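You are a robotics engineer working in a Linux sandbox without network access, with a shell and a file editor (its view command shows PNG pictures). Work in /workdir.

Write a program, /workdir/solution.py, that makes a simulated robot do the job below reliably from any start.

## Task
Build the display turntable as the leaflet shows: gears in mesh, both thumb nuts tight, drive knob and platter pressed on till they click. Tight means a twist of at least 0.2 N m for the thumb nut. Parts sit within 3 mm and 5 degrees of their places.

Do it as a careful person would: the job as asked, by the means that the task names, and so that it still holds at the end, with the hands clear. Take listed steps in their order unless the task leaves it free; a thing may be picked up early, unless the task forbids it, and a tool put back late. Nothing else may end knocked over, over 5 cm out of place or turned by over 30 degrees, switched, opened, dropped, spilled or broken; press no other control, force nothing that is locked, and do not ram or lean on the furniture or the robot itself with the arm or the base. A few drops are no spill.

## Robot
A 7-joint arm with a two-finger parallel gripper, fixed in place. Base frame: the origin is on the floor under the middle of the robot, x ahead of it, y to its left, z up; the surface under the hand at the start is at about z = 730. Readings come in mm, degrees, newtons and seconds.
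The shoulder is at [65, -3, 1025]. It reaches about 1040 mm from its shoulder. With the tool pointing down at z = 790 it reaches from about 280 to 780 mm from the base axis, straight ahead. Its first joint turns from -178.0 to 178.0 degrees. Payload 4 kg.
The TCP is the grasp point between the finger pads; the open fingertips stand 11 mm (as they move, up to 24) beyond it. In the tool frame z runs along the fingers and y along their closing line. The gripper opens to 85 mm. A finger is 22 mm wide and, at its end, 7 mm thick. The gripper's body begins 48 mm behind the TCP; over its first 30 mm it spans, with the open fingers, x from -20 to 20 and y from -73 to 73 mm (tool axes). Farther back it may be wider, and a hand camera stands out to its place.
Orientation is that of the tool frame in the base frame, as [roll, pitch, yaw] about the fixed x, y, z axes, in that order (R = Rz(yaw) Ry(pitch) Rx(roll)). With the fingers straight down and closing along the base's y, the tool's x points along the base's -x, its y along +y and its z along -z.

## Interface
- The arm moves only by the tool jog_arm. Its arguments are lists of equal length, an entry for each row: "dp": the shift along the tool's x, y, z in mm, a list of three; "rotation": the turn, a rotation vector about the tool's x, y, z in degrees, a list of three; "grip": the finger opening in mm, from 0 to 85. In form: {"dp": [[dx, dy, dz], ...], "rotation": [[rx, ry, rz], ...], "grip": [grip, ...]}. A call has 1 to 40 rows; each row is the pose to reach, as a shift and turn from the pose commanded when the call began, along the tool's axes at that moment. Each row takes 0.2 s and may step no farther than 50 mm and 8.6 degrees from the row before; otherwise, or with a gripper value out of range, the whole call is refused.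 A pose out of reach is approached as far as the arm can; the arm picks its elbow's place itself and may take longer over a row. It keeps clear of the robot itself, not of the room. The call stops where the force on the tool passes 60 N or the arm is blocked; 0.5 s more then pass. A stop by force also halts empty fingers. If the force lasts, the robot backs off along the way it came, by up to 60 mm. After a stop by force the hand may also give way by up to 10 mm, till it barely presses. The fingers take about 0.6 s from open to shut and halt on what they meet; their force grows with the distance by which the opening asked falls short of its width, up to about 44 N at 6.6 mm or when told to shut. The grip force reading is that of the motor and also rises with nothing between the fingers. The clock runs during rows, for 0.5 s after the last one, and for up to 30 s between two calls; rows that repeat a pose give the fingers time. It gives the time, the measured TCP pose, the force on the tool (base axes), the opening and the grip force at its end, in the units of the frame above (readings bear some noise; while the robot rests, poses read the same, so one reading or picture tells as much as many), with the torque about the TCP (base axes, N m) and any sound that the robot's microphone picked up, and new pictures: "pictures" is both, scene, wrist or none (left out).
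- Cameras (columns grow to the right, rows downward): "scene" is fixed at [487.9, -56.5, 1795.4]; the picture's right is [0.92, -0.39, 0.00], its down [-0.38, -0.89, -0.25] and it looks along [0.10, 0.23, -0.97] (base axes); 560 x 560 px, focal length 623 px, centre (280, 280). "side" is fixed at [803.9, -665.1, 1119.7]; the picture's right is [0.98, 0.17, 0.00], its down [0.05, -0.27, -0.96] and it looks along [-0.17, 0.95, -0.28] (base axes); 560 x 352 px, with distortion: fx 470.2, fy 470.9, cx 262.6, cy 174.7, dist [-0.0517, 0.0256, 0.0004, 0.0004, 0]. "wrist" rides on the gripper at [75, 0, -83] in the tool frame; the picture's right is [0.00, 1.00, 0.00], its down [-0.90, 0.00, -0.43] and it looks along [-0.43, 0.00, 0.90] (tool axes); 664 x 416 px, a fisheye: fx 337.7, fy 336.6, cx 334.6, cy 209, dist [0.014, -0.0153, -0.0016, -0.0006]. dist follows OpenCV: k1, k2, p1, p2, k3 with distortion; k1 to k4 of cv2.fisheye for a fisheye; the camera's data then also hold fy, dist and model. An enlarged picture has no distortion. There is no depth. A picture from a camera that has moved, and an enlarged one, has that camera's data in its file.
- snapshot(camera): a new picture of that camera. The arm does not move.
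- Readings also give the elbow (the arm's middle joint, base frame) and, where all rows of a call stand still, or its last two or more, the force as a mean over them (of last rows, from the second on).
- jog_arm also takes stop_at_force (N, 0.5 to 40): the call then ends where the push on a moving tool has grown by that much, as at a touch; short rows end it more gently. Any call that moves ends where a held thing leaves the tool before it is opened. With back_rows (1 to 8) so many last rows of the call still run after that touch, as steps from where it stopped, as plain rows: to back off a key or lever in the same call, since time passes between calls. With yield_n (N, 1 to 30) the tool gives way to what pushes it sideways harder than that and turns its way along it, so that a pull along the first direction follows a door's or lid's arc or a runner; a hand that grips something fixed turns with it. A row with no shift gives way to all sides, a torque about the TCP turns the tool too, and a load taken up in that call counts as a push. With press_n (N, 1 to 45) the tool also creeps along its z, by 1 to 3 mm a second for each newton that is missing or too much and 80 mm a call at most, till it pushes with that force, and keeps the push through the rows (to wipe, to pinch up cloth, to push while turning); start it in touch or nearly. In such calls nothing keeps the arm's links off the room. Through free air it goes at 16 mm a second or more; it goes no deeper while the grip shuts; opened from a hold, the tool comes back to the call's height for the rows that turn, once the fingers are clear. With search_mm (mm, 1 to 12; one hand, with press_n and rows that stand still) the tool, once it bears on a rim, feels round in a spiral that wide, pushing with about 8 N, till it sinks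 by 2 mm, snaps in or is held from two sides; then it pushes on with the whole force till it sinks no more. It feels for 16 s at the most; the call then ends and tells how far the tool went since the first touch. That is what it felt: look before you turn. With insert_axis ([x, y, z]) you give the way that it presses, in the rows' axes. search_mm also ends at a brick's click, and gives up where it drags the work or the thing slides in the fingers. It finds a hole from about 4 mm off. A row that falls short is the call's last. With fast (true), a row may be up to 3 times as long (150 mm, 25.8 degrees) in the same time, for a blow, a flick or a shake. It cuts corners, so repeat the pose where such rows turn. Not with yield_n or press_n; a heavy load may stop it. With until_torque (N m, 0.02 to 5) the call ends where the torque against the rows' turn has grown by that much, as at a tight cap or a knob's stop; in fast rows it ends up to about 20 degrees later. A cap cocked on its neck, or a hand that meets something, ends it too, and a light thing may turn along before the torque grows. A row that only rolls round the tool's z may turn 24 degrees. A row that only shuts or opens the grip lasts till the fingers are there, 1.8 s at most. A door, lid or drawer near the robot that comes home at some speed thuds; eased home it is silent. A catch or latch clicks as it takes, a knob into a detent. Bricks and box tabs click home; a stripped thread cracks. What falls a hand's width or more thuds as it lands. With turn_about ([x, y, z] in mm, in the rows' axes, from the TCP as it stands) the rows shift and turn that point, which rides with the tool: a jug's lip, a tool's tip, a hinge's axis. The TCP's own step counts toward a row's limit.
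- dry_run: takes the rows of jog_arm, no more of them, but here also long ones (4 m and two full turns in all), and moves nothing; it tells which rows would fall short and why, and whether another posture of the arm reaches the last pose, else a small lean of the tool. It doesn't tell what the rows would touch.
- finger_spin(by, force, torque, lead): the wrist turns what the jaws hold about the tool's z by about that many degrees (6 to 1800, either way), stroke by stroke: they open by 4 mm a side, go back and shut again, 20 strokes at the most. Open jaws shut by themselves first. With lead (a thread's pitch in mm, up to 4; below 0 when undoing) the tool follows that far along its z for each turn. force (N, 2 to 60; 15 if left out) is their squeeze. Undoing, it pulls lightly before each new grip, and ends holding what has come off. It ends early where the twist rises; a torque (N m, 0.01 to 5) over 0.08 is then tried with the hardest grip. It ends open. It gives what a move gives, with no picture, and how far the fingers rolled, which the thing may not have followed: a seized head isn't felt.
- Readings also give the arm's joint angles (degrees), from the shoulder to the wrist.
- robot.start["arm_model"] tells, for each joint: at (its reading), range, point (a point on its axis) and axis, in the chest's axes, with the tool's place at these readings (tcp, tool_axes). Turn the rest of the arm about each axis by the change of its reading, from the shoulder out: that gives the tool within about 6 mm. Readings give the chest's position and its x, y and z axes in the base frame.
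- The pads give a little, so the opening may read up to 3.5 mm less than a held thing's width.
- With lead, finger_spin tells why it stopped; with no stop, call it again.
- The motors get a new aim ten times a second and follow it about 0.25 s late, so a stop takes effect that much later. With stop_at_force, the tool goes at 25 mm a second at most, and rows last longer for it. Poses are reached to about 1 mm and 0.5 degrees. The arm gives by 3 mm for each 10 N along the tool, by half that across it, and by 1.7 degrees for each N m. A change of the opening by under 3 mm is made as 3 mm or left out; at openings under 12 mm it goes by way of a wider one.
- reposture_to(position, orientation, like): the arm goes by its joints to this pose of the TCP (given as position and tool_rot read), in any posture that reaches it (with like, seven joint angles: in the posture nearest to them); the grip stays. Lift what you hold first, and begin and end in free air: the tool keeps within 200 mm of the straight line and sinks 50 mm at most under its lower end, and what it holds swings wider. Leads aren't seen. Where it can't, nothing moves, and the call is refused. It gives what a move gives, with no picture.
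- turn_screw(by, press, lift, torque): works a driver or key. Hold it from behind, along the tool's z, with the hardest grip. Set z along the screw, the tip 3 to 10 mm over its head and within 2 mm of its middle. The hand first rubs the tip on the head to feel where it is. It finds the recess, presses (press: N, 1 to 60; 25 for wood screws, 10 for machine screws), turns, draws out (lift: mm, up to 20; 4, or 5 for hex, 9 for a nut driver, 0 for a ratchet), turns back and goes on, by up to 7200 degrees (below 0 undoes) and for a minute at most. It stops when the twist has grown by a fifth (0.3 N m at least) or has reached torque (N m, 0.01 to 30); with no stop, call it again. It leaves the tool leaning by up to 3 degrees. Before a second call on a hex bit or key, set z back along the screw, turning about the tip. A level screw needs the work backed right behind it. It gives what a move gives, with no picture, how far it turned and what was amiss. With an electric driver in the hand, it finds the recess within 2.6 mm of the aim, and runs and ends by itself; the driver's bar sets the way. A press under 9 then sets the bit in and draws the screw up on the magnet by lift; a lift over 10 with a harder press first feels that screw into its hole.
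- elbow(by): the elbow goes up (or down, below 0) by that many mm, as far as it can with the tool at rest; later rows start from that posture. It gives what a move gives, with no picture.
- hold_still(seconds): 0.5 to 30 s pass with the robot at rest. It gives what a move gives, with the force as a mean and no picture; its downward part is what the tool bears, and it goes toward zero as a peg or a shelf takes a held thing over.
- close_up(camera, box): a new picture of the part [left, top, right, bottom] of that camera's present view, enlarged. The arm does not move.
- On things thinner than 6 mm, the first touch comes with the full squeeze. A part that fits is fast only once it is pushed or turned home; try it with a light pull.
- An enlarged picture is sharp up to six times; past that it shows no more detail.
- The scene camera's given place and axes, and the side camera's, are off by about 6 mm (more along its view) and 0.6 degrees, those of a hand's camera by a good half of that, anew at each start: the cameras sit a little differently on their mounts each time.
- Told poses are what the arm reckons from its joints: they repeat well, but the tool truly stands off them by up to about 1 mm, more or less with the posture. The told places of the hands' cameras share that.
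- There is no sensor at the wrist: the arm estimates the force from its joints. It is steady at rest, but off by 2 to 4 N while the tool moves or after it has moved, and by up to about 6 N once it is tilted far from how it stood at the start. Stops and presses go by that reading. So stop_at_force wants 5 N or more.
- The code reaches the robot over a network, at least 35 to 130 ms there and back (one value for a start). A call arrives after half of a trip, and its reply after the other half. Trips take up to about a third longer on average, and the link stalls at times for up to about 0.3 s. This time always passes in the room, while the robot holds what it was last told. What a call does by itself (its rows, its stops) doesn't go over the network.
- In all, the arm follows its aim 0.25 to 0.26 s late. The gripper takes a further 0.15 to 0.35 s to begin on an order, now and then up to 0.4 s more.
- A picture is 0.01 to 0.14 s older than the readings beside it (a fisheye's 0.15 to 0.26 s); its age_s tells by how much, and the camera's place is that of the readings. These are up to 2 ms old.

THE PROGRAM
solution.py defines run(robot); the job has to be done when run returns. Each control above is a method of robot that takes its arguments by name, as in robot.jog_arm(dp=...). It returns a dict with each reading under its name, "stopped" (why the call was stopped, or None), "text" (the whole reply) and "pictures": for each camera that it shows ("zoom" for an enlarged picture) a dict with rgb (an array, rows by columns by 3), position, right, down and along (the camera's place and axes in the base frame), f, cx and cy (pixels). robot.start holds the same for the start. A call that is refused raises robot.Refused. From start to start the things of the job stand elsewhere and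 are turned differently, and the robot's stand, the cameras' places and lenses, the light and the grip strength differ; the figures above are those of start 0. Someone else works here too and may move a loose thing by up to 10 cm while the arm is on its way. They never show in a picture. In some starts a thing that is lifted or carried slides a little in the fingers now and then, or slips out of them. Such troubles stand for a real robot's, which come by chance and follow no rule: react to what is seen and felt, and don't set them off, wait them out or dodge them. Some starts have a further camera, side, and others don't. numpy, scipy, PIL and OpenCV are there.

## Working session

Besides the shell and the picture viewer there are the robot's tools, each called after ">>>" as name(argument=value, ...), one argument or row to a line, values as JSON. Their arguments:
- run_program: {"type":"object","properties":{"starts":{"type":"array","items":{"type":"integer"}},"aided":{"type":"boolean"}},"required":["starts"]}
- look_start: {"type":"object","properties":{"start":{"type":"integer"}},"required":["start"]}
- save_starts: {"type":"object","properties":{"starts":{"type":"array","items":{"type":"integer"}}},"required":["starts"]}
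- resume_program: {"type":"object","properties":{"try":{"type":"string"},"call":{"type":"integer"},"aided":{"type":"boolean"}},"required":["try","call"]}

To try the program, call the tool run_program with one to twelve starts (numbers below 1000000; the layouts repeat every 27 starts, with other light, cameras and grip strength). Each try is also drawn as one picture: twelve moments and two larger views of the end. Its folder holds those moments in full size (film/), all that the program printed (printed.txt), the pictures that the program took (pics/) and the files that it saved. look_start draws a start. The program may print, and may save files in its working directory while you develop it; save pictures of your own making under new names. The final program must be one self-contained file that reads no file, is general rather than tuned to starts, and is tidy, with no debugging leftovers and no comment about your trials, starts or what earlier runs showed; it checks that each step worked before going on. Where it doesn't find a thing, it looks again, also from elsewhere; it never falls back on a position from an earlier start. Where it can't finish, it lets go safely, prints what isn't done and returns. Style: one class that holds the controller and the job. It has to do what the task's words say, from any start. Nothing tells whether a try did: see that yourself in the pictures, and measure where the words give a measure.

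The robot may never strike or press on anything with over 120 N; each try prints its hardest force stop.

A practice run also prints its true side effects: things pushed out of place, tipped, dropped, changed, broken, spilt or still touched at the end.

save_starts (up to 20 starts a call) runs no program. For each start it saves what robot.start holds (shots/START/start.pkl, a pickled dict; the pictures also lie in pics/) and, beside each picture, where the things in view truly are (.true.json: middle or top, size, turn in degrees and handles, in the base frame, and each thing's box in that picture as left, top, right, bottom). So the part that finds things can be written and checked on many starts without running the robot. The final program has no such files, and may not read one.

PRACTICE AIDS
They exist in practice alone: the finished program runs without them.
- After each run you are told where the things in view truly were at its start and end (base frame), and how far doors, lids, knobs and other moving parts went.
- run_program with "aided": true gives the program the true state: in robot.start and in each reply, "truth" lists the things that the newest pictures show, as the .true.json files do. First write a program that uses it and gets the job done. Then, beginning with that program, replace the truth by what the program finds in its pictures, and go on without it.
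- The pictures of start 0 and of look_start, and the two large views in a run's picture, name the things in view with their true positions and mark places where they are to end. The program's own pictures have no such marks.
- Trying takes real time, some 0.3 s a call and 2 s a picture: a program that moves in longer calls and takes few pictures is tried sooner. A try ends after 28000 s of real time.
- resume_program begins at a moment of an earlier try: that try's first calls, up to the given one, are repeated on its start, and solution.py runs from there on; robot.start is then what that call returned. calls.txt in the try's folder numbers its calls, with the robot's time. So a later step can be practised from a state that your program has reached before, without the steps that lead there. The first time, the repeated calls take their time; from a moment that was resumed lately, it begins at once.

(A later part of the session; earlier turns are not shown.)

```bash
            for goal in (self.holding(place, yaw) for yaw in yaws):
                if self.reachable(goal) and self.reachable(hand_pose(place + UP * 115, bearing), 15):
                    gap = self.clearance([goal], body.width + 16)
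                    if gap > 4 and (best is None or min(gap, 30) - cost > best[0]):
                        best = min(gap, 30) - cost, goal
        if best is None:
            raise RuntimeError(f'there is no free place for the {self.held.kind}')
        self.travel(shifted(best[1], UP * 30))
        self.feel_to(shifted(best[1], -UP * 2), 2)
        thing = SimpleNamespace(kind=self.held.kind, pose=self.tool @ self.held.pose)
        self.note('put down', thing.pose)
        self.let_go(16)
        self.loose.append(thing)

    def fetch(self, kind):
        """Ends with a part of the kind square in the fingers; one that had to be taken aslant is taken anew."""
        for _ in range(3):
            if self.held is None:
                self.pick(kind)
            if tilt_of(frame(rotation=(180, 0, 0)) @ self.held.pose) < 6:
                return
            self.put_down()
        raise RuntimeError(f'the {kind} does not sit square in the fingers')

    # ------------------------------------------------------------ building

    def place_of(self, step, z):
        return carry(self.base, (step.x, 0, z))

    def plan_insertion(self, step):
        """The yaw of the held part at which the hand has the most room to set it on and let it go."""
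        body = SHAPES[step.kind]
        if body.lines:
            return heading(self.base[:3, 0])
        best = None
        for turn in range(-105, 106, 15):
            yaw = self.part_yaw(self.facing() + turn)
            poses = [self.holding(self.place_of(step, z), yaw) for z in (step.seat, step.mouth + 20)]
            if all(self.reachable(pose, 2) for pose in poses):
                merit = min(self.clearance(poses, body.width + 9, cargo=False), 6) - abs(turn) / 60
                if best is None or merit > best[0]:
                    best = merit, yaw
        if best is None:
            raise RuntimeError(f'the place of the {step.kind} is out of reach')
        return best[1]

    def meshing_yaw(self, step, view, yaw):
        """The yaw nearest to the given one at which the held gear's teeth fall between its neighbour's."""
        if step.kind not in TEETH or not self.fitted:
            return yaw
        mate, line = self.fitted[-1], heading(self.base[:3, 0])
        phase, clarity = tooth_phase(view, mate.kind, upright(self.place_of(mate, mate.seat)))
        self.note('mate', phase, clarity)
        teeth = TEETH[step.kind]
        meshed = line + 180 / teeth - (phase - line - 180) * TEETH[mate.kind] / teeth
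        return yaw + wrap(meshed - yaw, 360 / teeth) if clarity > 0.3 else yaw

    def set_on(self, step):
        """Lowers the held part onto its pin, post or shaft till it rests there."""
        body, yaw = SHAPES[step.kind], self.plan_insertion(step)
        height = max(FLY_HEIGHT, step.mouth + 20)
        over = self.holding(self.place_of(step, height), yaw)
        back = level(self.facing()) * 55 if body.lines else level(yaw_and_lean(over)[0]) * max(55, body.radius + 20)
        self.travel(shifted(over, -back))
        self.measure_held()
        view = self.measure_base(step)
        yaw = heading(self.base[:3, 0]) if body.lines else self.meshing_yaw(step, view, yaw)
        self.line_to(self.holding(self.place_of(step, height - 8), yaw), rest=0)
        self.line_to(self.holding(self.place_of(step, step.mouth + 6), yaw), 10, rest=3)
        self.measure_held()
        self.note('hover', inverse(self.base) @ self.tool @ self.held.pose)
        self.clicked = False
        nudges = list(circle(1.3, 4)) + list(circle(2.4, 6))
        nudge, z = np.zeros(3), step.mouth + 6
        for _ in range(len(nudges)):
            self.line_to(self.holding(self.place_of(step, z) + nudge, yaw))
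            self.feel_to(self.holding(self.place_of(step, step.rest - 2.5) + nudge, yaw), 1.5)
            z = carry(inverse(self.base) @ self.tool, self.held.pose[:3, 3])[2]
            self.note('down', inverse(self.base) @ self.tool @ self.held.pose)
            if z < step.rest + 1.8:
                return
            if z > step.mouth - 3:
                nudge = nudges.pop(0)
            elif step.kind in TEETH:
                yaw += 110 / TEETH[step.kind]
            z += 3
        raise RuntimeError(f'the {step.kind} does not go on')

    def press_home(self, step):
        """Presses the held part straight down till it clicks."""
        start, idle = self.tool.copy(), self.reply['force'][2]
        for _ in range(20):
            if self.clicked or self.reply['force'][2] - idle > MOST_PUSH - 5:
                break
            drift = (self.tool - start)[:3, 3] * (1, 1, 0)
            self.line_to(shifted(self.aim, -drift - UP * 2.5), 1.5)
        self.line_to(shifted(start, UP * (self.tool - start)[2, 3]), 5)
        if not self.clicked:
            raise RuntimeError(f'the {step.kind} has not clicked')

    def sits_in_place(self, step):
        """Looks whether the part sits on its place; one that lies there amiss is noted as a loose part."""
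        body = SHAPES[step.kind]
        others = [other for other in self.fitted if other is not step]
        self.fitted = others + [step]
        self.travel(self.aloft(hand_pose(self.place_of(step, 70) - level(self.facing()) * 45, self.facing())))
        self.fitted = others
        heights = {step.seat, step.rest, step.seat + 7, step.mouth}
        pose = self.measure_part(step.kind, [self.base @ frame((step.x, 0, z)) for z in sorted(heights)], 3)
        if pose is None:
            return False
        x, y, z = carry(inverse(self.base), pose[:3, 3])
        if (np.hypot(x - step.x, y) < 2.5 and z < step.rest + 2.5 and tilt_of(pose) < 5
                and (self.clicked or step.kind not in PUSH_FITS)):
            self.fitted.append(step)
            return True
        self.loose.append(SimpleNamespace(kind=step.kind, pose=pose))
        return False

    def twist_on_nut(self):
        """Grips the nut and turns it on a little; gives the twist that this takes."""
        opening = self.grip
        self.set_grip(0)
        before = self.reply['torque'][2]
        self.jog([self.aim @ upright((0, 0, 0), turn) for turn in (0.5, 1, 1.5, 2, 2, 2)])
        during = self.reply['torque'][2]
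        self.set_grip(opening)
        return during - (before + self.reply['torque'][2]) / 2

    def tighten(self, step):
        """Spins the nut down its post till it is tight."""
        width, turned, torque = SHAPES[step.kind].width, 0.0, NUT_TWIST

        def around_nut(yaw, lift=0.0):
            foot = max(step.rest - turned / 360 * THREAD_PITCH, step.seat)
            return hand_pose(self.place_of(step, foot + 3.3 + finger_reach(width) + lift), yaw)

        self.measure_base(step)
        self.travel(around_nut(self.facing(), 25), width + 10)
        if not self.feel_to(around_nut(self.facing()), 4):
            raise RuntimeError('the fingers have met something at the thumb nut')
        for _ in range(7):
            reply = self.read(self.robot.finger_spin(by=1800, torque=torque, lead=0.8 * THREAD_PITCH))
            self.aim, self.grip = self.tool.copy(), reply['opening']
            turned += reply['fingers rolled']
            if reply['stopped']:
                twist = self.twist_on_nut()
                self.note('twist', twist, turned)
                if twist > LEAST_NUT_TWIST:
                    return
                torque = min(torque + 0.05, 0.5)
            self.line_to(around_nut(yaw_and_lean(self.aim)[0]))
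        raise RuntimeError('the thumb nut does not get tight')

    def carry_out(self, step):
        """Gets the step's part onto its place and fastens it there."""
        self.clicked = False
        for attempt in range(ATTEMPTS):
            try:
                if not (attempt and self.held is None and self.sits_in_place(step)):
                    self.fetch(step.kind)
                    self.set_on(step)
                    if step.kind in PUSH_FITS:
                        self.press_home(step)
                    self.let_go()
                    if not self.sits_in_place(step):
                        raise RuntimeError(f'the {step.kind} does not sit in its place')
                if step.kind == 'thumb nut':
                    self.tighten(step)
                self.done.append(step)
                return
            except RuntimeError as trouble:
                print(f'{trouble}; trying again')
                self.line_to(self.aloft(self.aim), 10)
        raise RuntimeError(f'giving up on the {step.kind}')

    def withdraw(self):
        """Puts down what the hand still holds and takes the hand clear of everything."""
        if self.held is not None:
            self.put_down()
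        if self.mat is not None:
            self.line_to(self.aloft(self.aim), 15, rest=0)
            self.travel(hand_pose(carry(self.mat, (0, -170, 200)), self.bearing(self.mat[:3, 3])))

    def build(self):
        try:
            self.find_bench()
            self.calibrate()
            self.measure_leaflet()
            self.survey(list(SHAPES), 1)
            for step in STEPS:
                self.carry_out(step)
        except (RuntimeError, self.robot.Refused) as trouble:
            print(f'Stopped: {trouble}.')
        self.withdraw()
        undone = [step.kind for step in STEPS[len(self.done):]]
        print('Not done: ' + ', '.join(undone) if undone else 'The turntable is built.')


def run(robot):
    TurntableBuilder(robot).build()
E
python3 - <<'E'
p='/workdir/dev/p1_shapes.py'; s=open(p).read()
s=s.replace('''CAMERA_AT = np.array([75.0, 0.0, -83.0])
CAMERA_PITCH = 25.5


''','''
''')
s=s.replace('''def shifted(pose, by):''','''CAMERA_POSE = frame((75, 0, -83), (0, -25.5, 0)) @ upright((0, 0, 0), 90)


def shifted(pose, by):''')
open(p,'w').write(s)
p='/workdir/dev/devhook.py'; s=open(p).read()
s=s[:s.index('def _from_truth')]
s=s.replace("r['stopped'] or '', extra or '')","extra or '')")
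s=s.replace("'stops so far')","'stops so far','strokes')")
s+='''def run(robot):
    TurntableBuilder(_Spy(robot)).build()
'''
open(p,'w').write(s)
E
cat > dev/mk.sh <<'E'
#!/bin/bash
cd /workdir; cat dev/p1_shapes.py dev/p2_vision.py dev/p3_find.py dev/p4_robot.py dev/devhook.py "$@" > solution.py; python3 -m py_compile solution.py && python3 -m pyflakes solution.py 2>/dev/null | grep -v redefinition
E
chmod +x dev/mk.sh
cat > dev/e7.py <<'E'
def run(robot):
    b = TurntableBuilder(_Spy(robot))
    b.find_bench(); b.calibrate(); b.measure_leaflet()
    for x,y in SURVEY_PLACES:
        place=carry(b.mat,(x,y,0))
        if b.go_and_face(place,270,b.bearing(place)):
            v=b.snapshot(); b.note('survey',b.tool)
            _pk.dump(dict(pic=b.robot.last,corr=b.corrections['wrist'],mat=b.mat,leaflet=b.leaflet,base=b.base,tool=b.tool,opening=b.reply['opening'],place=place),open(f'survey_{x}_{y}.pkl','wb'))
E
sed -i "s/r = getattr(s._r, name)(\*\*kw); s.n += 1/r = getattr(s._r, name)(**kw); s.n += 1; s.last = r.get('pictures')/" dev/devhook.py
dev/mk.sh dev/e7.py; tail -30 dev/devhook.py | head -14
```

```text
import pickle as _pk
def _fmt(x):
    if isinstance(x, SimpleNamespace) and hasattr(x, 'support'):
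        return f'<{_fmt(x.pose)} sup {x.support:.2f} n {x.count}>'
    if isinstance(x, np.ndarray) and x.shape == (4, 4):
        z = x[:3, 2] * np.sign(x[2, 2])
        return f'({x[0,3]:.2f} {x[1,3]:.2f} {x[2,3]:.2f} | yaw {heading(x[:3,0]):.2f} tip {np.degrees(z[0]):.2f} {np.degrees(z[1]):.2f})'
    if isinstance(x, (float, np.floating)): return f'{x:.2f}'
    if isinstance(x, np.ndarray): return str(np.round(x, 2).tolist())
    return str(x)
_STD = ('clock','position','tool_rot','force','torque','opening','grasp_force','joint angles','elbow','chest position','chest axes','mean force',"joints allow a turn about the tool's z of",'stops so far','strokes')
class _Spy:
```

>>> run_program(
  starts=[2,4,11,18],
  aided=true,
)

```text
start 2: the program ran to its end; ended at 55 s after 29 calls; force stops 0; side effects: none; picture: runs/010_start2/film.png
truly, at the start (base frame, mm): turntable base middle [451.0, 238.0, 760.0], turned -42.0 degrees; red gear middle [280.0, 261.0, 754.0], turned 110.0 degrees; yellow gear middle [299.0, 155.0, 742.0], turned 120.0 degrees; white gear middle [278.0, 421.0, 754.0], turned -72.0 degrees; bridge bar middle [408.0, 158.0, 736.0], turned -45.0 degrees; spacer middle [210.0, 360.0, 743.0], turned -171.0 degrees; spacer middle [382.0, 563.0, 743.0], turned 134.0 degrees; model mount middle [754.0, 155.0, 765.0], turned 93.0 degrees; thumb nut middle [513.0, 38.0, 738.0], turned 23.0 degrees; thumb nut middle [618.0, -97.0, 736.0], turned 8.0 degrees; drive knob middle [584.0, -1.0, 742.0], turned 101.0 degrees; platter middle [693.0, 58.0, 743.0], turned -119.0 degrees; leaflet middle [597.0, 377.0, 865.0], turned -45.0 degrees
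truly, at the end (base frame, mm): turntable base middle [451.0, 238.0, 760.0], turned -42.0 degrees; red gear middle [280.0, 261.0, 754.0], turned 110.0 degrees; yellow gear middle [299.0, 155.0, 742.0], turned 120.0 degrees; white gear middle [278.0, 421.0, 754.0], turned -72.0 degrees; bridge bar middle [408.0, 158.0, 736.0], turned -45.0 degrees; spacer middle [210.0, 360.0, 743.0], turned -171.0 degrees; spacer middle [382.0, 563.0, 743.0], turned 134.0 degrees; model mount middle [754.0, 155.0, 765.0], turned 93.0 degrees; thumb nut middle [513.0, 38.0, 738.0], turned 23.0 degrees; thumb nut middle [618.0, -97.0, 736.0], turned 8.0 degrees; drive knob middle [584.0, -1.0, 742.0], turned 101.0 degrees; platter middle [693.0, 58.0, 743.0], turned -119.0 degrees; leaflet middle [597.0, 377.0, 865.0], turned -45.0 degrees
, -7, 59, 38] t11.2 
[7] calibration view 0 25 <(449.22 235.70 731.67 | yaw -42.74 tip 0.17 0.02) sup 0.90 n 366>
  #8 jog_arm dp=12 grip=85.00 -> [487.7, 162.1, 879.5] F[0.2, -0.3, -1.9] Tz0.18 w85.0 q[-20, 46, -45, 91, 7, 60, 87] t14.5 
[9] calibration view 60 25 <(452.50 236.10 731.35 | yaw -42.83 tip -0.03 -0.11) sup 0.97 n 364>
  #10 jog_arm dp=13 grip=85.00 -> [471.0, 224.1, 903.2] F[2.3, 0.6, 0.3] Tz-0.05 w85.0 q[1, 38, -44, 93, 29, 61, 93] t18.0 
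[11] calibration view 100 0 <(453.77 237.67 732.60 | yaw -42.72 tip -0.31 -0.14) sup 0.97 n 373>
  #12 jog_arm dp=21 grip=85.00 -> [405.7, 276.8, 891.0] F[1.3, 0.4, 0.4] Tz0.04 w85.0 q[48, 35, -9, 95, 31, 65, -26] t23.1 
[13] calibration view 0 -25 <(449.90 235.90 733.30 | yaw -42.68 tip -0.22 0.18) sup 0.95 n 363>
  #14 jog_arm dp=12 grip=85.00 -> [396.1, 293.7, 882.2] F[1.8, 1.5, 0.1] Tz-0.11 w85.0 q[60, 36, 6, 95, 22, 62, -80] t26.4 
[15] calibration view -60 -25 <(448.23 237.95 732.12 | yaw -42.80 tip -0.02 0.07) sup 0.93 n 364>
  #16 jog_arm dp=13 grip=85.00 -> [434.8, 255.5, 903.2] F[0.3, -0.7, 0.6] Tz0.01 w85.0 q[38, 28, 6, 98, -4, 55, -84] t29.9 
[17] calibration view -100 0 <(448.65 239.88 732.76 | yaw -42.72 tip 0.32 -0.14) sup 0.99 n 369>
[17] calibrated (-0.01 -1.73 -0.87 | yaw -0.46 tip -0.10 -0.17) [0.17, -0.1, -0.46] (450.99 238.28 732.54 | yaw -42.35 tip 0.00 0.00) 0.30
  #18 jog_arm dp=20 grip=85.00 -> [464.5, 266.6, 926.4] F[0.3, -0.4, -2.0] Tz-0.09 w85.0 q[18, 21, -20, 110, 15, 31, -2] t34.8 
[19] leaflet <(528.10 310.70 732.54 | yaw -44.90 tip 0.00 0.00) sup 0.54 n 56>
  #20 jog_arm dp=10 grip=85.00 -> [243.0, 341.8, 912.3] F[1.2, -0.6, -0.5] Tz0.13 w85.0 q[41, 23, -28, 108, 13, 52, -14] t37.6 
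[21] survey (243.00 341.80 912.30 | yaw 61.60 tip -0.05 -0.09)
  #22 jog_arm dp=16 grip=85.00 -> [562.4, 31.3, 912.7] F[2.1, -0.7, -1.0] Tz-0.01 w85.0 q[0, 34, -6, 86, 4, 61, -3] t41.5 
[23] survey (562.40 31.30 912.70 | yaw 3.80 tip 0.20 0.01)
  #24 jog_arm dp=19 grip=85.00 -> [347.5, 533.0, 912.7] F[0.2, -1.4, -0.1] Tz-0.1 w85.0 q[52, 48, -21, 60, 16, 74, -10] t45.9 
[25] survey (347.50 533.00 912.70 | yaw 61.50 tip 0.00 -0.00)
  #26 jog_arm dp=23 grip=85.00 -> [724.1, 132.9, 907.1] F[0.3, 1.0, -0.6] Tz-0.08 w85.0 q[8, 50, -8, 56, 7, 64, -4] t51.1 
[27] survey (724.10 132.90 907.10 | yaw 11.30 tip -9.74 -2.05)
  #28 jog_arm dp=14 grip=85.00 -> [357.8, 144.3, 912.2] F[1.4, -0.3, -0.4] Tz0.09 w85.0 q[11, 15, -18, 118, 6, 48, -7] t54.6 
[29] survey (357.80 144.30 912.20 | yaw 25.90 tip 0.05 0.36)

start 4: the program ran to its end; ended at 56 s after 29 calls; force stops 0; side effects: none; picture: runs/010_start4/film.png
truly, at the start (base frame, mm): turntable base middle [516.0, 141.0, 760.0], turned -85.0 degrees; red gear middle [436.0, 382.0, 754.0], turned 170.0 degrees; yellow gear middle [377.0, 494.0, 741.0], turned -52.0 degrees; white gear middle [572.0, 405.0, 754.0], turned -67.0 degrees; bridge bar middle [384.0, 172.0, 736.0], turned 79.0 degrees; spacer middle [342.0, 401.0, 743.0], turned 50.0 degrees; spacer middle [486.0, 431.0, 743.0], turned -116.0 degrees; model mount middle [500.0, -167.0, 765.0], turned 159.0 degrees; thumb nut middle [617.0, -192.0, 738.0], turned 152.0 degrees; thumb nut middle [682.0, -142.0, 738.0], turned 156.0 degrees; drive knob middle [406.0, -81.0, 742.0], turned -129.0 degrees; platter middle [510.0, -72.0, 743.0], turned -87.0 degrees; leaflet middle [688.0, 112.0, 865.0], turned -91.0 degrees; yellow lead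 middle [425.0, 605.0, 732.0]
truly, at the end (base frame, mm): turntable base middle [516.0, 141.0, 760.0], turned -85.0 degrees; red gear middle [436.0, 382.0, 754.0], turned 170.0 degrees; yellow gear middle [377.0, 494.0, 741.0], turned -52.0 degrees; white gear middle [572.0, 405.0, 754.0], turned -67.0 degrees; bridge bar middle [384.0, 172.0, 736.0], turned 79.0 degrees; spacer middle [342.0, 401.0, 743.0], turned 50.0 degrees; spacer middle [486.0, 431.0, 743.0], turned -116.0 degrees; model mount middle [500.0, -167.0, 765.0], turned 159.0 degrees; thumb nut middle [617.0, -192.0, 738.0], turned 152.0 degrees; thumb nut middle [682.0, -142.0, 738.0], turned 156.0 degrees; drive knob middle [406.0, -81.0, 742.0], turned -129.0 degrees; platter middle [510.0, -72.0, 743.0], turned -87.0 degrees; leaflet middle [688.0, 112.0, 865.0], turned -91.0 degrees
4 
[7] calibration view 0 25 <(514.46 140.44 730.13 | yaw -84.85 tip -0.01 -0.08) sup 1.00 n 363>
  #8 jog_arm dp=12 grip=85.00 -> [523.3, 60.4, 882.1] F[2.0, -1.2, -1.8] Tz0.07 w85.0 q[-5, 38, 4, 90, -27, 66, 88] t15.7 
[9] calibration view 60 25 <(516.42 140.05 729.78 | yaw -84.79 tip -0.01 -0.06) sup 0.95 n 364>
  #10 jog_arm dp=13 grip=85.00 -> [522.4, 119.4, 903.3] F[1.1, -2.6, -3.0] Tz0.1 w85.0 q[17, 31, 4, 92, -3, 57, 94] t19.1 
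[11] calibration view 100 0 <(517.67 139.83 730.40 | yaw -84.79 tip -0.01 0.16) sup 0.98 n 373>
  #12 jog_arm dp=21 grip=85.00 -> [477.0, 198.6, 887.4] F[2.0, -1.1, -1.4] Tz-0.05 w85.0 q[65, 41, 41, 93, -2, 60, -24] t24.2 
[13] calibration view 0 -25 <(514.65 139.55 730.97 | yaw -84.75 tip 0.05 -0.05) sup 0.95 n 367>
  #14 jog_arm dp=12 grip=85.00 -> [483.3, 216.7, 880.8] F[-0.6, 0.6, -1.9] Tz0.09 w85.0 q[73, 50, 58, 90, -18, 64, -72] t27.4 
[15] calibration view -60 -25 <(514.44 141.05 730.30 | yaw -84.71 tip -0.05 0.02) sup 0.96 n 370>
  #16 jog_arm dp=13 grip=85.00 -> [516.7, 163.0, 902.3] F[0.0, 0.6, -2.9] Tz0.07 w85.0 q[54, 42, 59, 92, -38, 68, -82] t30.8 
[17] calibration view -100 0 <(515.20 143.00 730.50 | yaw -84.78 tip -0.16 -0.25) sup 0.97 n 368>
[17] calibrated (-1.41 -1.00 -1.80 | yaw -0.04 tip 0.06 0.03) [-0.03, 0.06, -0.04] (516.15 141.19 731.74 | yaw -84.72 tip 0.00 0.00) 0.15
  #18 jog_arm dp=20 grip=85.00 -> [520.3, 96.5, 926.2] F[1.3, 0.0, -4.0] Tz0.05 w85.0 q[38, 20, 34, 114, -24, 31, 11] t35.7 
[19] leaflet <(592.53 112.75 731.74 | yaw -90.40 tip 0.00 0.00) sup 0.60 n 57>
  #20 jog_arm dp=13 grip=85.00 -> [418.7, 364.6, 912.6] F[-0.2, -0.1, -0.7] Tz-0.01 w85.0 q[60, 35, 23, 85, -14, 62, 12] t39.1 
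[21] survey (418.70 364.60 912.60 | yaw 45.40 tip -0.21 0.07)
  #22 jog_arm dp=16 grip=85.00 -> [415.6, -80.5, 910.4] F[-0.8, 0.5, -2.5] Tz-0.05 w85.0 q[21, 21, 45, 115, -19, 52, 21] t42.9 
[23] survey (415.60 -80.50 910.40 | yaw -12.60 tip -0.10 0.02)
  #24 jog_arm dp=18 grip=85.00 -> [603.3, 407.9, 907.3] F[0.1, -1.9, -2.9] Tz0.02 w85.0 q[47, 51, 25, 56, -22, 67, 12] t47.1 
[25] survey (603.30 407.90 907.30 | yaw 36.90 tip -7.78 -6.21)
  #26 jog_arm dp=23 grip=85.00 -> [624.4, -140.8, 912.7] F[-0.6, 0.7, -2.0] Tz0.02 w85.0 q[4, 46, 38, 69, -28, 74, 19] t52.3 
[27] survey (624.40 -140.80 912.70 | yaw -13.80 tip -0.00 -0.00)
  #28 jog_arm dp=15 grip=85.00 -> [356.6, 140.7, 911.7] F[2.4, -0.2, -0.5] Tz-0.05 w85.0 q[49, 14, 29, 120, -9, 48, 10] t55.9 
[29] survey (356.60 140.70 911.70 | yaw 24.80 tip -0.00 0.00)

start 11: the program ran to its end; ended at 60 s after 34 calls; force stops 0; side effects: none; picture: runs/010_start11/film.png
truly, at the start (base frame, mm): turntable base middle [502.0, 348.0, 760.0], turned -49.0 degrees; red gear middle [327.0, 634.0, 754.0], turned -40.0 degrees; yellow gear middle [187.0, 437.0, 742.0], turned -11.0 degrees; white gear middle [289.0, 461.0, 754.0], turned 158.0 degrees; bridge bar middle [458.0, 224.0, 736.0], turned -40.0 degrees; spacer middle [359.0, 428.0, 743.0], turned -55.0 degrees; spacer middle [257.0, 556.0, 743.0], turned 109.0 degrees; model mount middle [816.0, 317.0, 765.0], turned 51.0 degrees; thumb nut middle [551.0, 96.0, 738.0], turned 79.0 degrees; thumb nut middle [617.0, 187.0, 738.0], turned -99.0 degrees; drive knob middle [881.0, 263.0, 742.0], turned -114.0 degrees; platter middle [737.0, 102.0, 743.0], turned 117.0 degrees; leaflet middle [599.0, 505.0, 865.0], turned -42.0 degrees
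truly, at the end (base frame, mm): turntable base middle [502.0, 348.0, 760.0], turned -49.0 degrees; red gear middle [327.0, 634.0, 754.0], turned -40.0 degrees; yellow gear middle [187.0, 437.0, 742.0], turned -11.0 degrees; white gear middle [289.0, 461.0, 754.0], turned 158.0 degrees; bridge bar middle [458.0, 224.0, 736.0], turned -40.0 degrees; spacer middle [359.0, 428.0, 743.0], turned -55.0 degrees; spacer middle [257.0, 556.0, 743.0], turned 109.0 degrees; model mount middle [816.0, 317.0, 765.0], turned 51.0 degrees; thumb nut middle [551.0, 96.0, 738.0], turned 79.0 degrees; thumb nut middle [617.0, 187.0, 738.0], turned -99.0 degrees; drive knob middle [881.0, 263.0, 742.0], turned -114.0 degrees; platter middle [737.0, 102.0, 743.0], turned 117.0 degrees; leaflet middle [599.0, 505.0, 865.0], turned -42.0 degrees
, -18, 70, 28] t16.2 
[12] calibration view 0 25 <(501.88 347.04 734.51 | yaw -49.54 tip 0.07 -0.19) sup 0.99 n 363>
  #13 jog_arm dp=12 grip=85.00 -> [544.2, 276.4, 880.3] F[1.7, 0.0, 0.6] Tz0.23 w85.3 q[6, 50, -22, 69, -8, 70, 81] t19.5 
[14] calibration view 60 25 <(502.63 346.63 734.29 | yaw -49.39 tip 0.18 -0.07) sup 0.96 n 364>
  #15 jog_arm dp=13 grip=85.00 -> [519.4, 332.9, 903.0] F[0.6, -2.2, -1.5] Tz0.07 w85.3 q[25, 44, -22, 71, 16, 68, 94] t23.1 
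[16] calibration view 100 0 <(502.62 347.43 734.57 | yaw -49.44 tip 0.13 0.14) sup 0.99 n 373>
  #17 jog_arm dp=21 grip=85.00 -> [447.0, 383.5, 889.3] F[-0.4, -1.0, -1.1] Tz0.03 w85.3 q[65, 46, 15, 74, 14, 69, -20] t28.2 
[18] calibration view 0 -25 <(500.65 348.58 734.68 | yaw -49.31 tip -0.01 -0.24) sup 0.96 n 366>
  #19 jog_arm dp=12 grip=85.00 -> [441.1, 404.3, 881.4] F[-1.6, -2.7, -1.4] Tz0.11 w85.3 q[74, 50, 29, 71, 2, 70, -73] t31.6 
[20] calibration view -60 -25 <(500.90 349.26 734.14 | yaw -49.28 tip -0.17 -0.11) sup 0.95 n 369>
  #21 jog_arm dp=13 grip=85.00 -> [489.5, 367.9, 902.8] F[0.2, -1.0, -1.6] Tz0.03 w85.3 q[55, 43, 28, 73, -20, 68, -85] t35.2 
[22] calibration view -100 0 <(502.00 348.90 734.34 | yaw -49.41 tip -0.02 -0.05) sup 0.95 n 369>
[22] calibrated (-0.84 -2.70 1.47 | yaw -0.09 tip 0.27 0.24) [-0.24, 0.27, -0.09] (502.13 348.14 732.40 | yaw -49.24 tip 0.00 0.00) 0.16
  #23 jog_arm dp=22 grip=85.00 -> [477.2, 379.1, 926.3] F[0.1, -0.6, -0.8] Tz0.01 w85.3 q[42, 28, 0, 96, -1, 36, 8] t40.6 
[24] leaflet <(534.45 433.79 732.40 | yaw -41.53 tip 0.00 0.00) sup 0.55 n 56>
  #25 jog_arm dp=10 grip=85.00 -> [277.5, 446.5, 912.4] F[1.6, -0.1, -0.9] Tz-0.02 w85.3 q[61, 32, -4, 88, 3, 60, -2] t43.5 
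[26] survey (277.50 446.50 912.40 | yaw 64.00 tip -0.09 0.04)
  #27 jog_arm dp=16 grip=85.00 -> [596.6, 133.0, 912.6] F[0.4, -0.7, -1.2] Tz0.05 w85.3 q[20, 39, 11, 75, -8, 66, 6] t47.5 
[28] survey (596.60 133.00 912.60 | yaw 14.10 tip -0.05 0.19)
  #29 jog_arm dp=19 grip=85.00 -> [368.5, 610.3, 907.4] F[0.8, -0.9, 0.6] Tz0.0 w85.3 q[63, 51, -1, 54, 1, 65, 0] t52.1 
[30] survey (368.50 610.30 907.40 | yaw 63.10 tip -4.59 -8.83)
  #31 jog_arm dp=19 grip=85.00 -> [758.1, 229.3, 907.4] F[-0.4, 0.1, -1.9] Tz-0.02 w85.3 q[20, 60, 8, 33, -8, 76, 3] t56.6 
[32] survey (758.10 229.30 907.40 | yaw 18.40 tip -9.60 -2.98)
  #33 jog_arm dp=14 grip=85.00 -> [393.2, 246.4, 912.7] F[1.5, -0.5, -0.8] Tz0.04 w85.3 q[39, 23, 4, 104, -1, 53, 1] t60.1 
[34] survey (393.20 246.40 912.70 | yaw 36.40 tip -0.20 0.10)

start 18: the program ran to its end; ended at 54 s after 29 calls; force stops 0; side effects: none; picture: runs/010_start18/film.png
truly, at the start (base frame, mm): turntable base middle [587.0, 412.0, 760.0], turned -45.0 degrees; red gear middle [393.0, 432.0, 754.0], turned 133.0 degrees; yellow gear middle [415.0, 504.0, 742.0], turned 38.0 degrees; white gear middle [401.0, 624.0, 754.0], turned 3.0 degrees; bridge bar middle [537.0, 300.0, 736.0], turned 116.0 degrees; spacer middle [552.0, 703.0, 743.0], turned -110.0 degrees; spacer middle [389.0, 362.0, 743.0], turned 64.0 degrees; model mount middle [1004.0, 295.0, 765.0], turned -100.0 degrees; thumb nut middle [606.0, 136.0, 738.0], turned -101.0 degrees; thumb nut middle [674.0, 105.0, 738.0], turned -52.0 degrees; drive knob middle [723.0, 57.0, 742.0], turned -76.0 degrees; platter middle [757.0, 189.0, 743.0], turned -28.0 degrees; yellow lead middle [227.0, 658.0, 732.0]; blue lead middle [152.0, 732.0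, 732.0]; yellow plug middle [328.0, 731.0, 736.0], turned -45.0 degrees
truly, at the end (base frame, mm): turntable base middle [587.0, 412.0, 760.0], turned -45.0 degrees; red gear middle [393.0, 432.0, 754.0], turned 133.0 degrees; yellow gear middle [415.0, 504.0, 742.0], turned 38.0 degrees; white gear middle [401.0, 624.0, 754.0], turned 3.0 degrees; bridge bar middle [537.0, 300.0, 736.0], turned 116.0 degrees; spacer middle [552.0, 703.0, 743.0], turned -110.0 degrees; spacer middle [389.0, 362.0, 743.0], turned 64.0 degrees; model mount middle [1004.0, 295.0, 765.0], turned -100.0 degrees; thumb nut middle [606.0, 136.0, 738.0], turned -101.0 degrees; thumb nut middle [674.0, 105.0, 738.0], turned -52.0 degrees; drive knob middle [723.0, 57.0, 742.0], turned -76.0 degrees; platter middle [757.0, 189.0, 743.0], turned -28.0 degrees; leaflet middle [776.0, 484.0, 865.0], turned -46.0 degrees
0, 31] t11.5 
[7] calibration view 0 25 <(585.38 409.74 730.53 | yaw -45.56 tip -0.27 0.22) sup 0.98 n 362>
  #8 jog_arm dp=12 grip=85.00 -> [628.6, 339.9, 879.6] F[-0.7, 1.1, 2.8] Tz-0.13 w85.1 q[22, 64, 6, 34, -29, 90, 88] t14.8 
[9] calibration view 60 25 <(588.64 409.74 729.81 | yaw -45.67 tip -0.22 -0.15) sup 0.95 n 363>
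  #10 jog_arm dp=13 grip=85.00 -> [606.2, 396.6, 903.3] F[0.7, 0.7, 0.9] Tz0.07 w85.1 q[39, 59, 10, 36, -9, 86, 112] t18.3 
[11] calibration view 100 0 <(590.52 410.67 731.43 | yaw -45.53 tip -0.35 -0.14) sup 0.97 n 373>
  #12 jog_arm dp=21 grip=85.00 -> [535.5, 445.6, 890.7] F[1.4, 0.8, 0.8] Tz-0.16 w85.1 q[66, 64, 41, 41, -11, 86, 2] t23.5 
[13] calibration view 0 -25 <(585.32 408.63 732.09 | yaw -45.51 tip -0.30 0.26) sup 0.95 n 364>
  #14 jog_arm dp=12 grip=85.00 -> [526.4, 463.6, 881.3] F[2.1, -1.5, 0.3] Tz-0.07 w85.1 q[69, 68, 52, 38, -22, 88, -56] t26.8 
[15] calibration view -60 -25 <(584.08 411.62 730.61 | yaw -45.65 tip -0.08 0.26) sup 0.97 n 368>
  #16 jog_arm dp=13 grip=85.00 -> [571.5, 429.3, 902.4] F[-1.7, 2.3, 0.8] Tz-0.09 w85.1 q[53, 61, 47, 40, -40, 89, -81] t30.3 
[17] calibration view -100 0 <(584.62 414.25 731.03 | yaw -45.53 tip 0.26 0.04) sup 0.94 n 369>
[17] calibrated (0.70 -2.87 -2.20 | yaw -0.24 tip -0.32 0.06) [-0.05, -0.32, -0.24] (587.22 412.04 732.12 | yaw -45.48 tip 0.00 0.00) 0.28
  #18 jog_arm dp=21 grip=85.00 -> [645.1, 375.9, 926.3] F[1.1, 2.3, 0.8] Tz-0.08 w85.1 q[46, 46, 28, 67, -27, 53, 29] t35.4 
[19] leaflet <(708.79 416.95 732.12 | yaw -45.83 tip 0.00 0.00) sup 0.60 n 57>
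  #20 jog_arm dp=12 grip=85.00 -> [384.7, 484.3, 912.9] F[1.8, -0.7, 0.1] Tz-0.05 w85.1 q[70, 45, 28, 68, -20, 72, 14] t38.7 
[21] survey (384.70 484.30 912.90 | yaw 56.40 tip -0.06 -0.08)
  #22 jog_arm dp=16 grip=85.00 -> [704.6, 170.1, 911.4] F[-0.6, 1.1, 0.7] Tz-0.1 w85.1 q[25, 59, 35, 39, -29, 87, 11] t42.5 
[23] survey (704.60 170.10 911.40 | yaw 14.80 tip 0.00 -0.00)
  #24 jog_arm dp=18 grip=85.00 -> [457.3, 625.8, 897.5] F[-1.0, 0.9, 1.0] Tz0.0 w85.1 q[68, 54, 27, 55, -28, 56, 14] t46.8 
[25] survey (457.30 625.80 897.50 | yaw 57.40 tip -10.17 -16.64)
  #26 jog_arm dp=18 grip=85.00 -> [812.6, 249.3, 882.6] F[0.9, 0.5, 0.2] Tz-0.05 w85.1 q[31, 57, 31, 58, -38, 42, 21] t51.1 
[27] survey (812.60 249.30 882.60 | yaw 18.70 tip -27.48 -8.98)
  #28 jog_arm dp=12 grip=85.00 -> [501.9, 285.4, 912.5] F[1.8, 0.9, 2.0] Tz0.0 w85.1 q[52, 38, 34, 82, -23, 66, 18] t54.2 
[29] survey (501.90 285.40 912.50 | yaw 32.30 tip -0.03 -0.14)
```

```bash
cd /workdir; ls; ls dev; cat dev/mk.sh; wc -l dev/p*.py dev/devhook.py; cat dev/p1_shapes.py
```

```text
__pycache__
dev
pics
runs
shots
solution.py
start0
common.py
devhook.py
e1.py
e2.py
e3.py
e4.py
e5.py
e6.py
e7.py
fitbase.py
fitbase2.py
fitparts.py
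geo.py
lib.py
mk.sh
mont.py
old_p4.py
p1_shapes.py
p2_vision.py
p3_find.py
p4_robot.py
t1.py
#!/bin/bash
cd /workdir; cat dev/p1_shapes.py dev/p2_vision.py dev/p3_find.py dev/p4_robot.py dev/devhook.py "$@" > solution.py; python3 -m py_compile solution.py && python3 -m pyflakes solution.py 2>/dev/null | grep -v redefinition
  254 dev/p1_shapes.py
  189 dev/p2_vision.py
  124 dev/p3_find.py
  695 dev/p4_robot.py
   30 dev/devhook.py
 1292 total
"""Builds the display turntable in the order of its leaflet.

Lengths are in mm, angles in degrees and poses are 4 x 4 matrices in the robot's base frame.
Things are found and measured by fitting their outlines to the edges in the pictures.
"""
from types import SimpleNamespace

import cv2
import numpy as np
from scipy.optimize import least_squares
from scipy.spatial.transform import Rotation

# ---------------------------------------------------------------- the kit

POSTS = (-103.0, 103.0)
PINS = {'white gear': 29.0, 'yellow gear': -21.5, 'red gear': -57.0}
TEETH = {'white gear': 24, 'yellow gear': 16, 'red gear': 12}
PLATE_TOP, WASHER_TOP, PIN_TOP, BAR_FOOT, BAR_TOP, POST_TOP, SHAFT_TOP = 12.0, 14.0, 30.0, 35.0, 44.0, 57.0, 58.0
THREAD_PITCH = 1.25

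# Each step: the part, its x on the base, and the heights of its foot where it meets what it goes onto,
# where it comes to rest by itself, and in the finished turntable.
STEPS = [SimpleNamespace(kind=kind, x=x, mouth=mouth, rest=rest, seat=seat) for kind, x, mouth, rest, seat in (
    *((kind, x, PIN_TOP, WASHER_TOP, WASHER_TOP) for kind, x in PINS.items()),
    *(('spacer', x, POST_TOP, PLATE_TOP, PLATE_TOP) for x in POSTS),
    ('bridge bar', 0.0, SHAFT_TOP, BAR_FOOT, BAR_FOOT),
    *(('thumb nut', x, POST_TOP, 51.5, BAR_TOP) for x in POSTS),
    ('drive knob', PINS['red gear'], SHAFT_TOP, 47.4, 46.2),
    ('platter', PINS['white gear'], SHAFT_TOP, 47.4, 46.2),
    ('model mount', PINS['white gear'], 68.2, 52.2, 52.2))]
PUSH_FITS = ('drive knob', 'platter')


def shape(drums=(), blocks=(), rings=(), walls=(), lines=(), **more):
    """A thing in its own frame, standing on z = 0 with everything round centred on the x axis.

    Solids: drums (x, radius, z0, z1) and blocks (low corner, high corner).
    Edges: rings (x, radius, z), walls (x, radius, z0, z1) and lines (start, end, weight).
    """
    return SimpleNamespace(drums=list(drums), blocks=list(blocks), rings=list(rings),
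                           walls=list(walls), lines=list(lines), **more)


def outline(half_x, half_y, z, weight):
    corners = [(-half_x, -half_y, z), (half_x, -half_y, z), (half_x, half_y, z), (-half_x, half_y, z)]
    return [(corners[i - 1], corners[i], weight) for i in range(4)]


def gear(teeth, shaft, colour):
    root, tip = 1.25 * teeth - 3.125, 1.25 * teeth + 2.5
    drums = [(0, tip, 0, 6), (0, root, 6, 8), (0, 9, 8, 20)]
    rings = [(0, root, 8), (0, 9, 20)]
    walls = [(0, 9, 8, 20)]
    if shaft:
        drums += [(0, 6, 20, 31.2), (0, 4.5, 31.2, 42.8)]
        rings += [(0, 6, 31.2), (0, 4.5, 42.8), (0, 3.3, 44)]
        walls += [(0, 6, 20, 31.2), (0, 4.5, 31.2, 42.8)]
    else:
        rings += [(0, 3.2, 20)]
    return shape(drums, rings=rings, walls=walls, radius=tip, height=44 if shaft else 20,
                 width=18, band=8, colour=colour, face=(7, 20))


# The fingers hold a part across its width, from the height band upward.
# face: the radius and height of a ring on the part that has its colour.
SHAPES = {
    'bridge bar': shape(blocks=[((-118, -16, 0), (118, 16, 9))], lines=outline(118, 16, 9, 0.5),
                        rings=[(x, 4.35, 9) for x in POSTS] + [(-57, 6.35, 9), (29, 6.35, 9)],
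                        radius=119, height=9, width=32, band=0, colour='wood', face=(10, 9)),
    'platter': shape([(0, 55, 0, 6), (0, 12, 6, 20.5)],
                     rings=[(0, 55, 6), (0, 48.75, 6), (0, 47.25, 6), (0, 30.75, 6), (0, 29.25, 6), (0, 10.6, 22)],
                     radius=55, height=22, width=24, band=6.5, colour='dark', face=(39, 6)),
    'white gear': gear(24, True, 'white'),
    'yellow gear': gear(16, False, 'yellow'),
    'red gear': gear(12, True, 'red'),
    'drive knob': shape([(0, 18, 0, 17), (0, 15, 17, 20)], rings=[(0, 15, 20), (0, 18, 17), (0, 18, 0)],
                        walls=[(0, 18, 0, 17)], radius=18, height=20, width=36, band=1.5,
                        colour='blue', face=(10, 20)),
    'model mount': shape([(0, 16, 0, 19), (0, 4, 19, 58), (0, 6, 58, 63)],
                         rings=[(0, 16, 19), (0, 16, 0), (0, 6, 63), (0, 3, 66)],
                         walls=[(0, 16, 0, 19), (0, 4, 26, 56)], radius=16, height=66, width=32, band=2.5,
                         colour='steel', face=(11, 22)),
    'thumb nut': shape([(0, 11, 0, 4), (0, 13, 4, 13)], rings=[(0, 13, 13), (0, 4.35, 13), (0, 13.1, 4)],
                       radius=13, height=13, width=26, band=1, colour='brass', face=(9, 13)),
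    'spacer': shape([(0, 9, 0, 23)], rings=[(0, 9, 23), (0, 4.35, 23), (0, 9, 0)], walls=[(0, 9, 0, 23)],
                    radius=9, height=23, width=18, band=2, colour='dark', face=(6.7, 23)),
}


def assembly(steps):
    """The base with the parts of these steps on it, as one shape."""
    whole = shape([(x, 3, WASHER_TOP, PIN_TOP - 1) for x in PINS.values()]
                  + [(x, 4, PLATE_TOP, POST_TOP - 1) for x in POSTS],
                  blocks=[((-125, -45, 0), (125, 45, 10.9))], lines=outline(124.6, 44.4, 11.1, 0.1),
                  rings=[(x, r, z) for x in PINS.values() for r, z in ((7, WASHER_TOP), (2, PIN_TOP))]
                  + [(x, 3, POST_TOP) for x in POSTS],
                  walls=[(x, 4, PLATE_TOP, POST_TOP - 4) for x in POSTS], radius=133, height=POST_TOP)
    for step in steps:
        part, at = SHAPES[step.kind], np.array([step.x, 0, step.seat])
        whole.drums += [(x + step.x, r, z0 + step.seat, z1 + step.seat) for x, r, z0, z1 in part.drums]
        whole.walls += [(x + step.x, r, z0 + step.seat, z1 + step.seat) for x, r, z0, z1 in part.walls]
        whole.rings += [(x + step.x, r, z + step.seat) for x, r, z in part.rings]
        whole.blocks += [(at + low, at + high) for low, high in part.blocks]
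        whole.lines += [(at + start, at + end, weight) for start, end, weight in part.lines]
        whole.height = max(whole.height, step.seat + part.height)
    return whole


# The mat's frame is at its middle, with y towards the wall. ROOM is the wall and the exhibits beside the mat.
MAT_HALF, MAT_THICKNESS, BENCH_TOP = np.array([337.0, 237.0]), 2.0, 730.0
ROOM = shape(blocks=[((-2000, 243, -50), (2000, 500, 2000)), ((-1200, 55, -50), (-432, 243, 170))])

# The leaflet's frame is at the middle of its foot. Its solids, sheet and stand, lean back from there.
LEAFLET_LEAN = 27.0
LEAFLET_SOLIDS = shape(blocks=[((-210, 0.2, 0), (210, 3, 297)), ((-180, 3, -200), (180, 300, 297))])
LEAFLET_EDGES = shape(lines=[((-210, 0, 0), (210, 0, 0), 1)] + [((x, 0, 0), (x, 135, 265), 1) for x in (-210, 210)])

# ---------------------------------------------------------------- the hand


def finger_reach(opening):
    """How far the fingertips stand beyond the TCP; the fingers swing forward as they shut."""
    return np.sqrt(57.15 ** 2 - (opening / 2 - 5.44) ** 2) - 32.7


def hand_shape(opening):
    """The gripper as it hides things from its own camera, in the tool frame."""
    gap, tip = opening / 2, finger_reach(opening)
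    blocks = [((-22, -45, -140), (22, 45, -55))]
    for low, high in (((-12, gap - 0.8, tip - 39), (12, gap + 14, tip + 1.5)),
                      ((-20, gap - 3, -60), (20, gap + 32, tip - 39))):
        blocks += [(low, high), ((low[0], -high[1], low[2]), (high[0], -low[1], high[2]))]
    return shape(blocks=blocks)


def hand_balls(opening):
    """The hand and wrist as balls (x, y, z, radius) in the tool frame."""
    gap, tip = opening / 2, finger_reach(opening)
    side = [(x, gap + r, tip - back, r) for back, r in ((4, 4), (12, 5), (21, 6.5), (31, 7))
            for x in (r - 11, 0, 11 - r)]
    side += [(x, y, z, 13) for x in (-7, 7)
             for y, z in ((gap + 17, tip - 48), (gap / 2 + 38, tip / 2 - 60), (50 + gap / 4, -78))]
    side += [(0, 22, -76, 24), (52, 28, -148, 23)]
    middle = [(-44, 0, -97, 27), (81, 0, -95, 26), (50, 0, -115, 14)]
    middle += [(0, 0, z, 42) for z in (-115, -145, -175, -205)] + [(0, 0, z, 52) for z in (-250, -310)]
    return np.array(side + [(x, -y, z, r) for x, y, z, r in side] + middle)


# ---------------------------------------------------------------- geometry

UP = np.array([0.0, 0.0, 1.0])
inverse, norm = np.linalg.inv, np.linalg.norm


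def frame(position=(0, 0, 0), rotation=(0, 0, 0)):
    """A pose from a position and a rotation vector."""
    pose = np.eye(4)
    pose[:3, :3] = Rotation.from_rotvec(rotation, degrees=True).as_matrix()
    pose[:3, 3] = position
    return pose


def upright(position, yaw=0.0):
    return frame(position, (0, 0, yaw))


CAMERA_POSE = frame((75, 0, -83), (0, -25.5, 0)) @ upright((0, 0, 0), 90)


def shifted(pose, by):
    return frame(by) @ pose


def carry(pose, points):
    return np.asarray(points, float) @ pose[:3, :3].T + pose[:3, 3]


def rotation_of(pose):
    return Rotation.from_matrix(pose[:3, :3]).as_rotvec(degrees=True)


def heading(vector):
    return float(np.degrees(np.arctan2(vector[1], vector[0])))


def level(azimuth):
    return np.array([np.cos(np.radians(azimuth)), np.sin(np.radians(azimuth)), 0.0])


def unit(vectors):
    return vectors / np.maximum(norm(vectors, axis=-1, keepdims=True), 1e-9)


def wrap(angle, period=360.0):
    return (angle + period / 2) % period - period / 2


def swing(start, end):
    """The shortest rotation vector that takes one direction to another."""
    axis = np.cross(start, end)
    return unit(axis) * np.degrees(np.arctan2(norm(axis), np.dot(start, end)))


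def tilt_of(pose):
    return float(norm(swing(UP, pose[:3, 2])))


def hand_pose(position, yaw, lean=(0, 0, 0)):
    """The tool pointing down with its camera towards yaw, then leant by a rotation vector."""
    return frame(position, lean) @ upright((0, 0, 0), yaw) @ frame(rotation=(180, 0, 0))


def yaw_and_lean(pose):
    lean = swing(-UP, pose[:3, 2])
    return heading((frame(rotation=-lean) @ pose)[:3, 0]), lean


def lean_towards(azimuth, tilt):
    return level(azimuth - 90) * tilt


def circle(radius, count):
    angles = np.arange(count) * 2 * np.pi / count
    return radius * np.column_stack([np.cos(angles), np.sin(angles), np.zeros(count)])


def distance_to(body, pose, points):
    """The distance of each point from the body's solids; below zero inside them."""
    local = carry(inverse(pose), points)
    excess = [np.column_stack([np.hypot(local[:, 0] - x, local[:, 1]) - radius,
                               np.maximum(z0 - local[:, 2], local[:, 2] - z1)])
              for x, radius, z0, z1 in body.drums]
    excess += [np.maximum(np.subtract(low, local), local - high) for low, high in body.blocks]
    return np.min([norm(np.maximum(e, 0), axis=1) + np.minimum(e.max(axis=1), 0) for e in excess], axis=0)


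def hidden_by(body, pose, points, eye):
    """Tells for each point whether the body stands between it and the eye."""
    to_body = inverse(pose)
    start = carry(to_body, points)
    ray = carry(to_body, eye) - start
    ray[np.abs(ray) < 1e-9] = 1e-9
    hidden = np.zeros(len(start), bool)
    for x, radius, z0, z1 in body.drums:
        ends = np.clip(np.sort((np.array([z0 + 0.05, z1 - 0.05]) - start[:, 2:]) / ray[:, 2:]), 0, 1)
        offset, flat = start[:, :2] - (x, 0), ray[:, :2]
        nearest = np.clip(-(offset * flat).sum(1) / (flat * flat).sum(1), ends[:, 0], ends[:, 1])
        hidden |= (ends[:, 1] > ends[:, 0]) & (norm(offset + flat * nearest[:, None], axis=1) < radius - 0.12)
    for low, high in body.blocks:
        ends = np.sort(np.stack([(np.add(low, 0.05) - start) / ray, (np.add(high, -0.05) - start) / ray]), axis=0)
        hidden |= np.maximum(ends[0].max(1), 0) < np.minimum(ends[1].min(1), 1)
    return hidden
```

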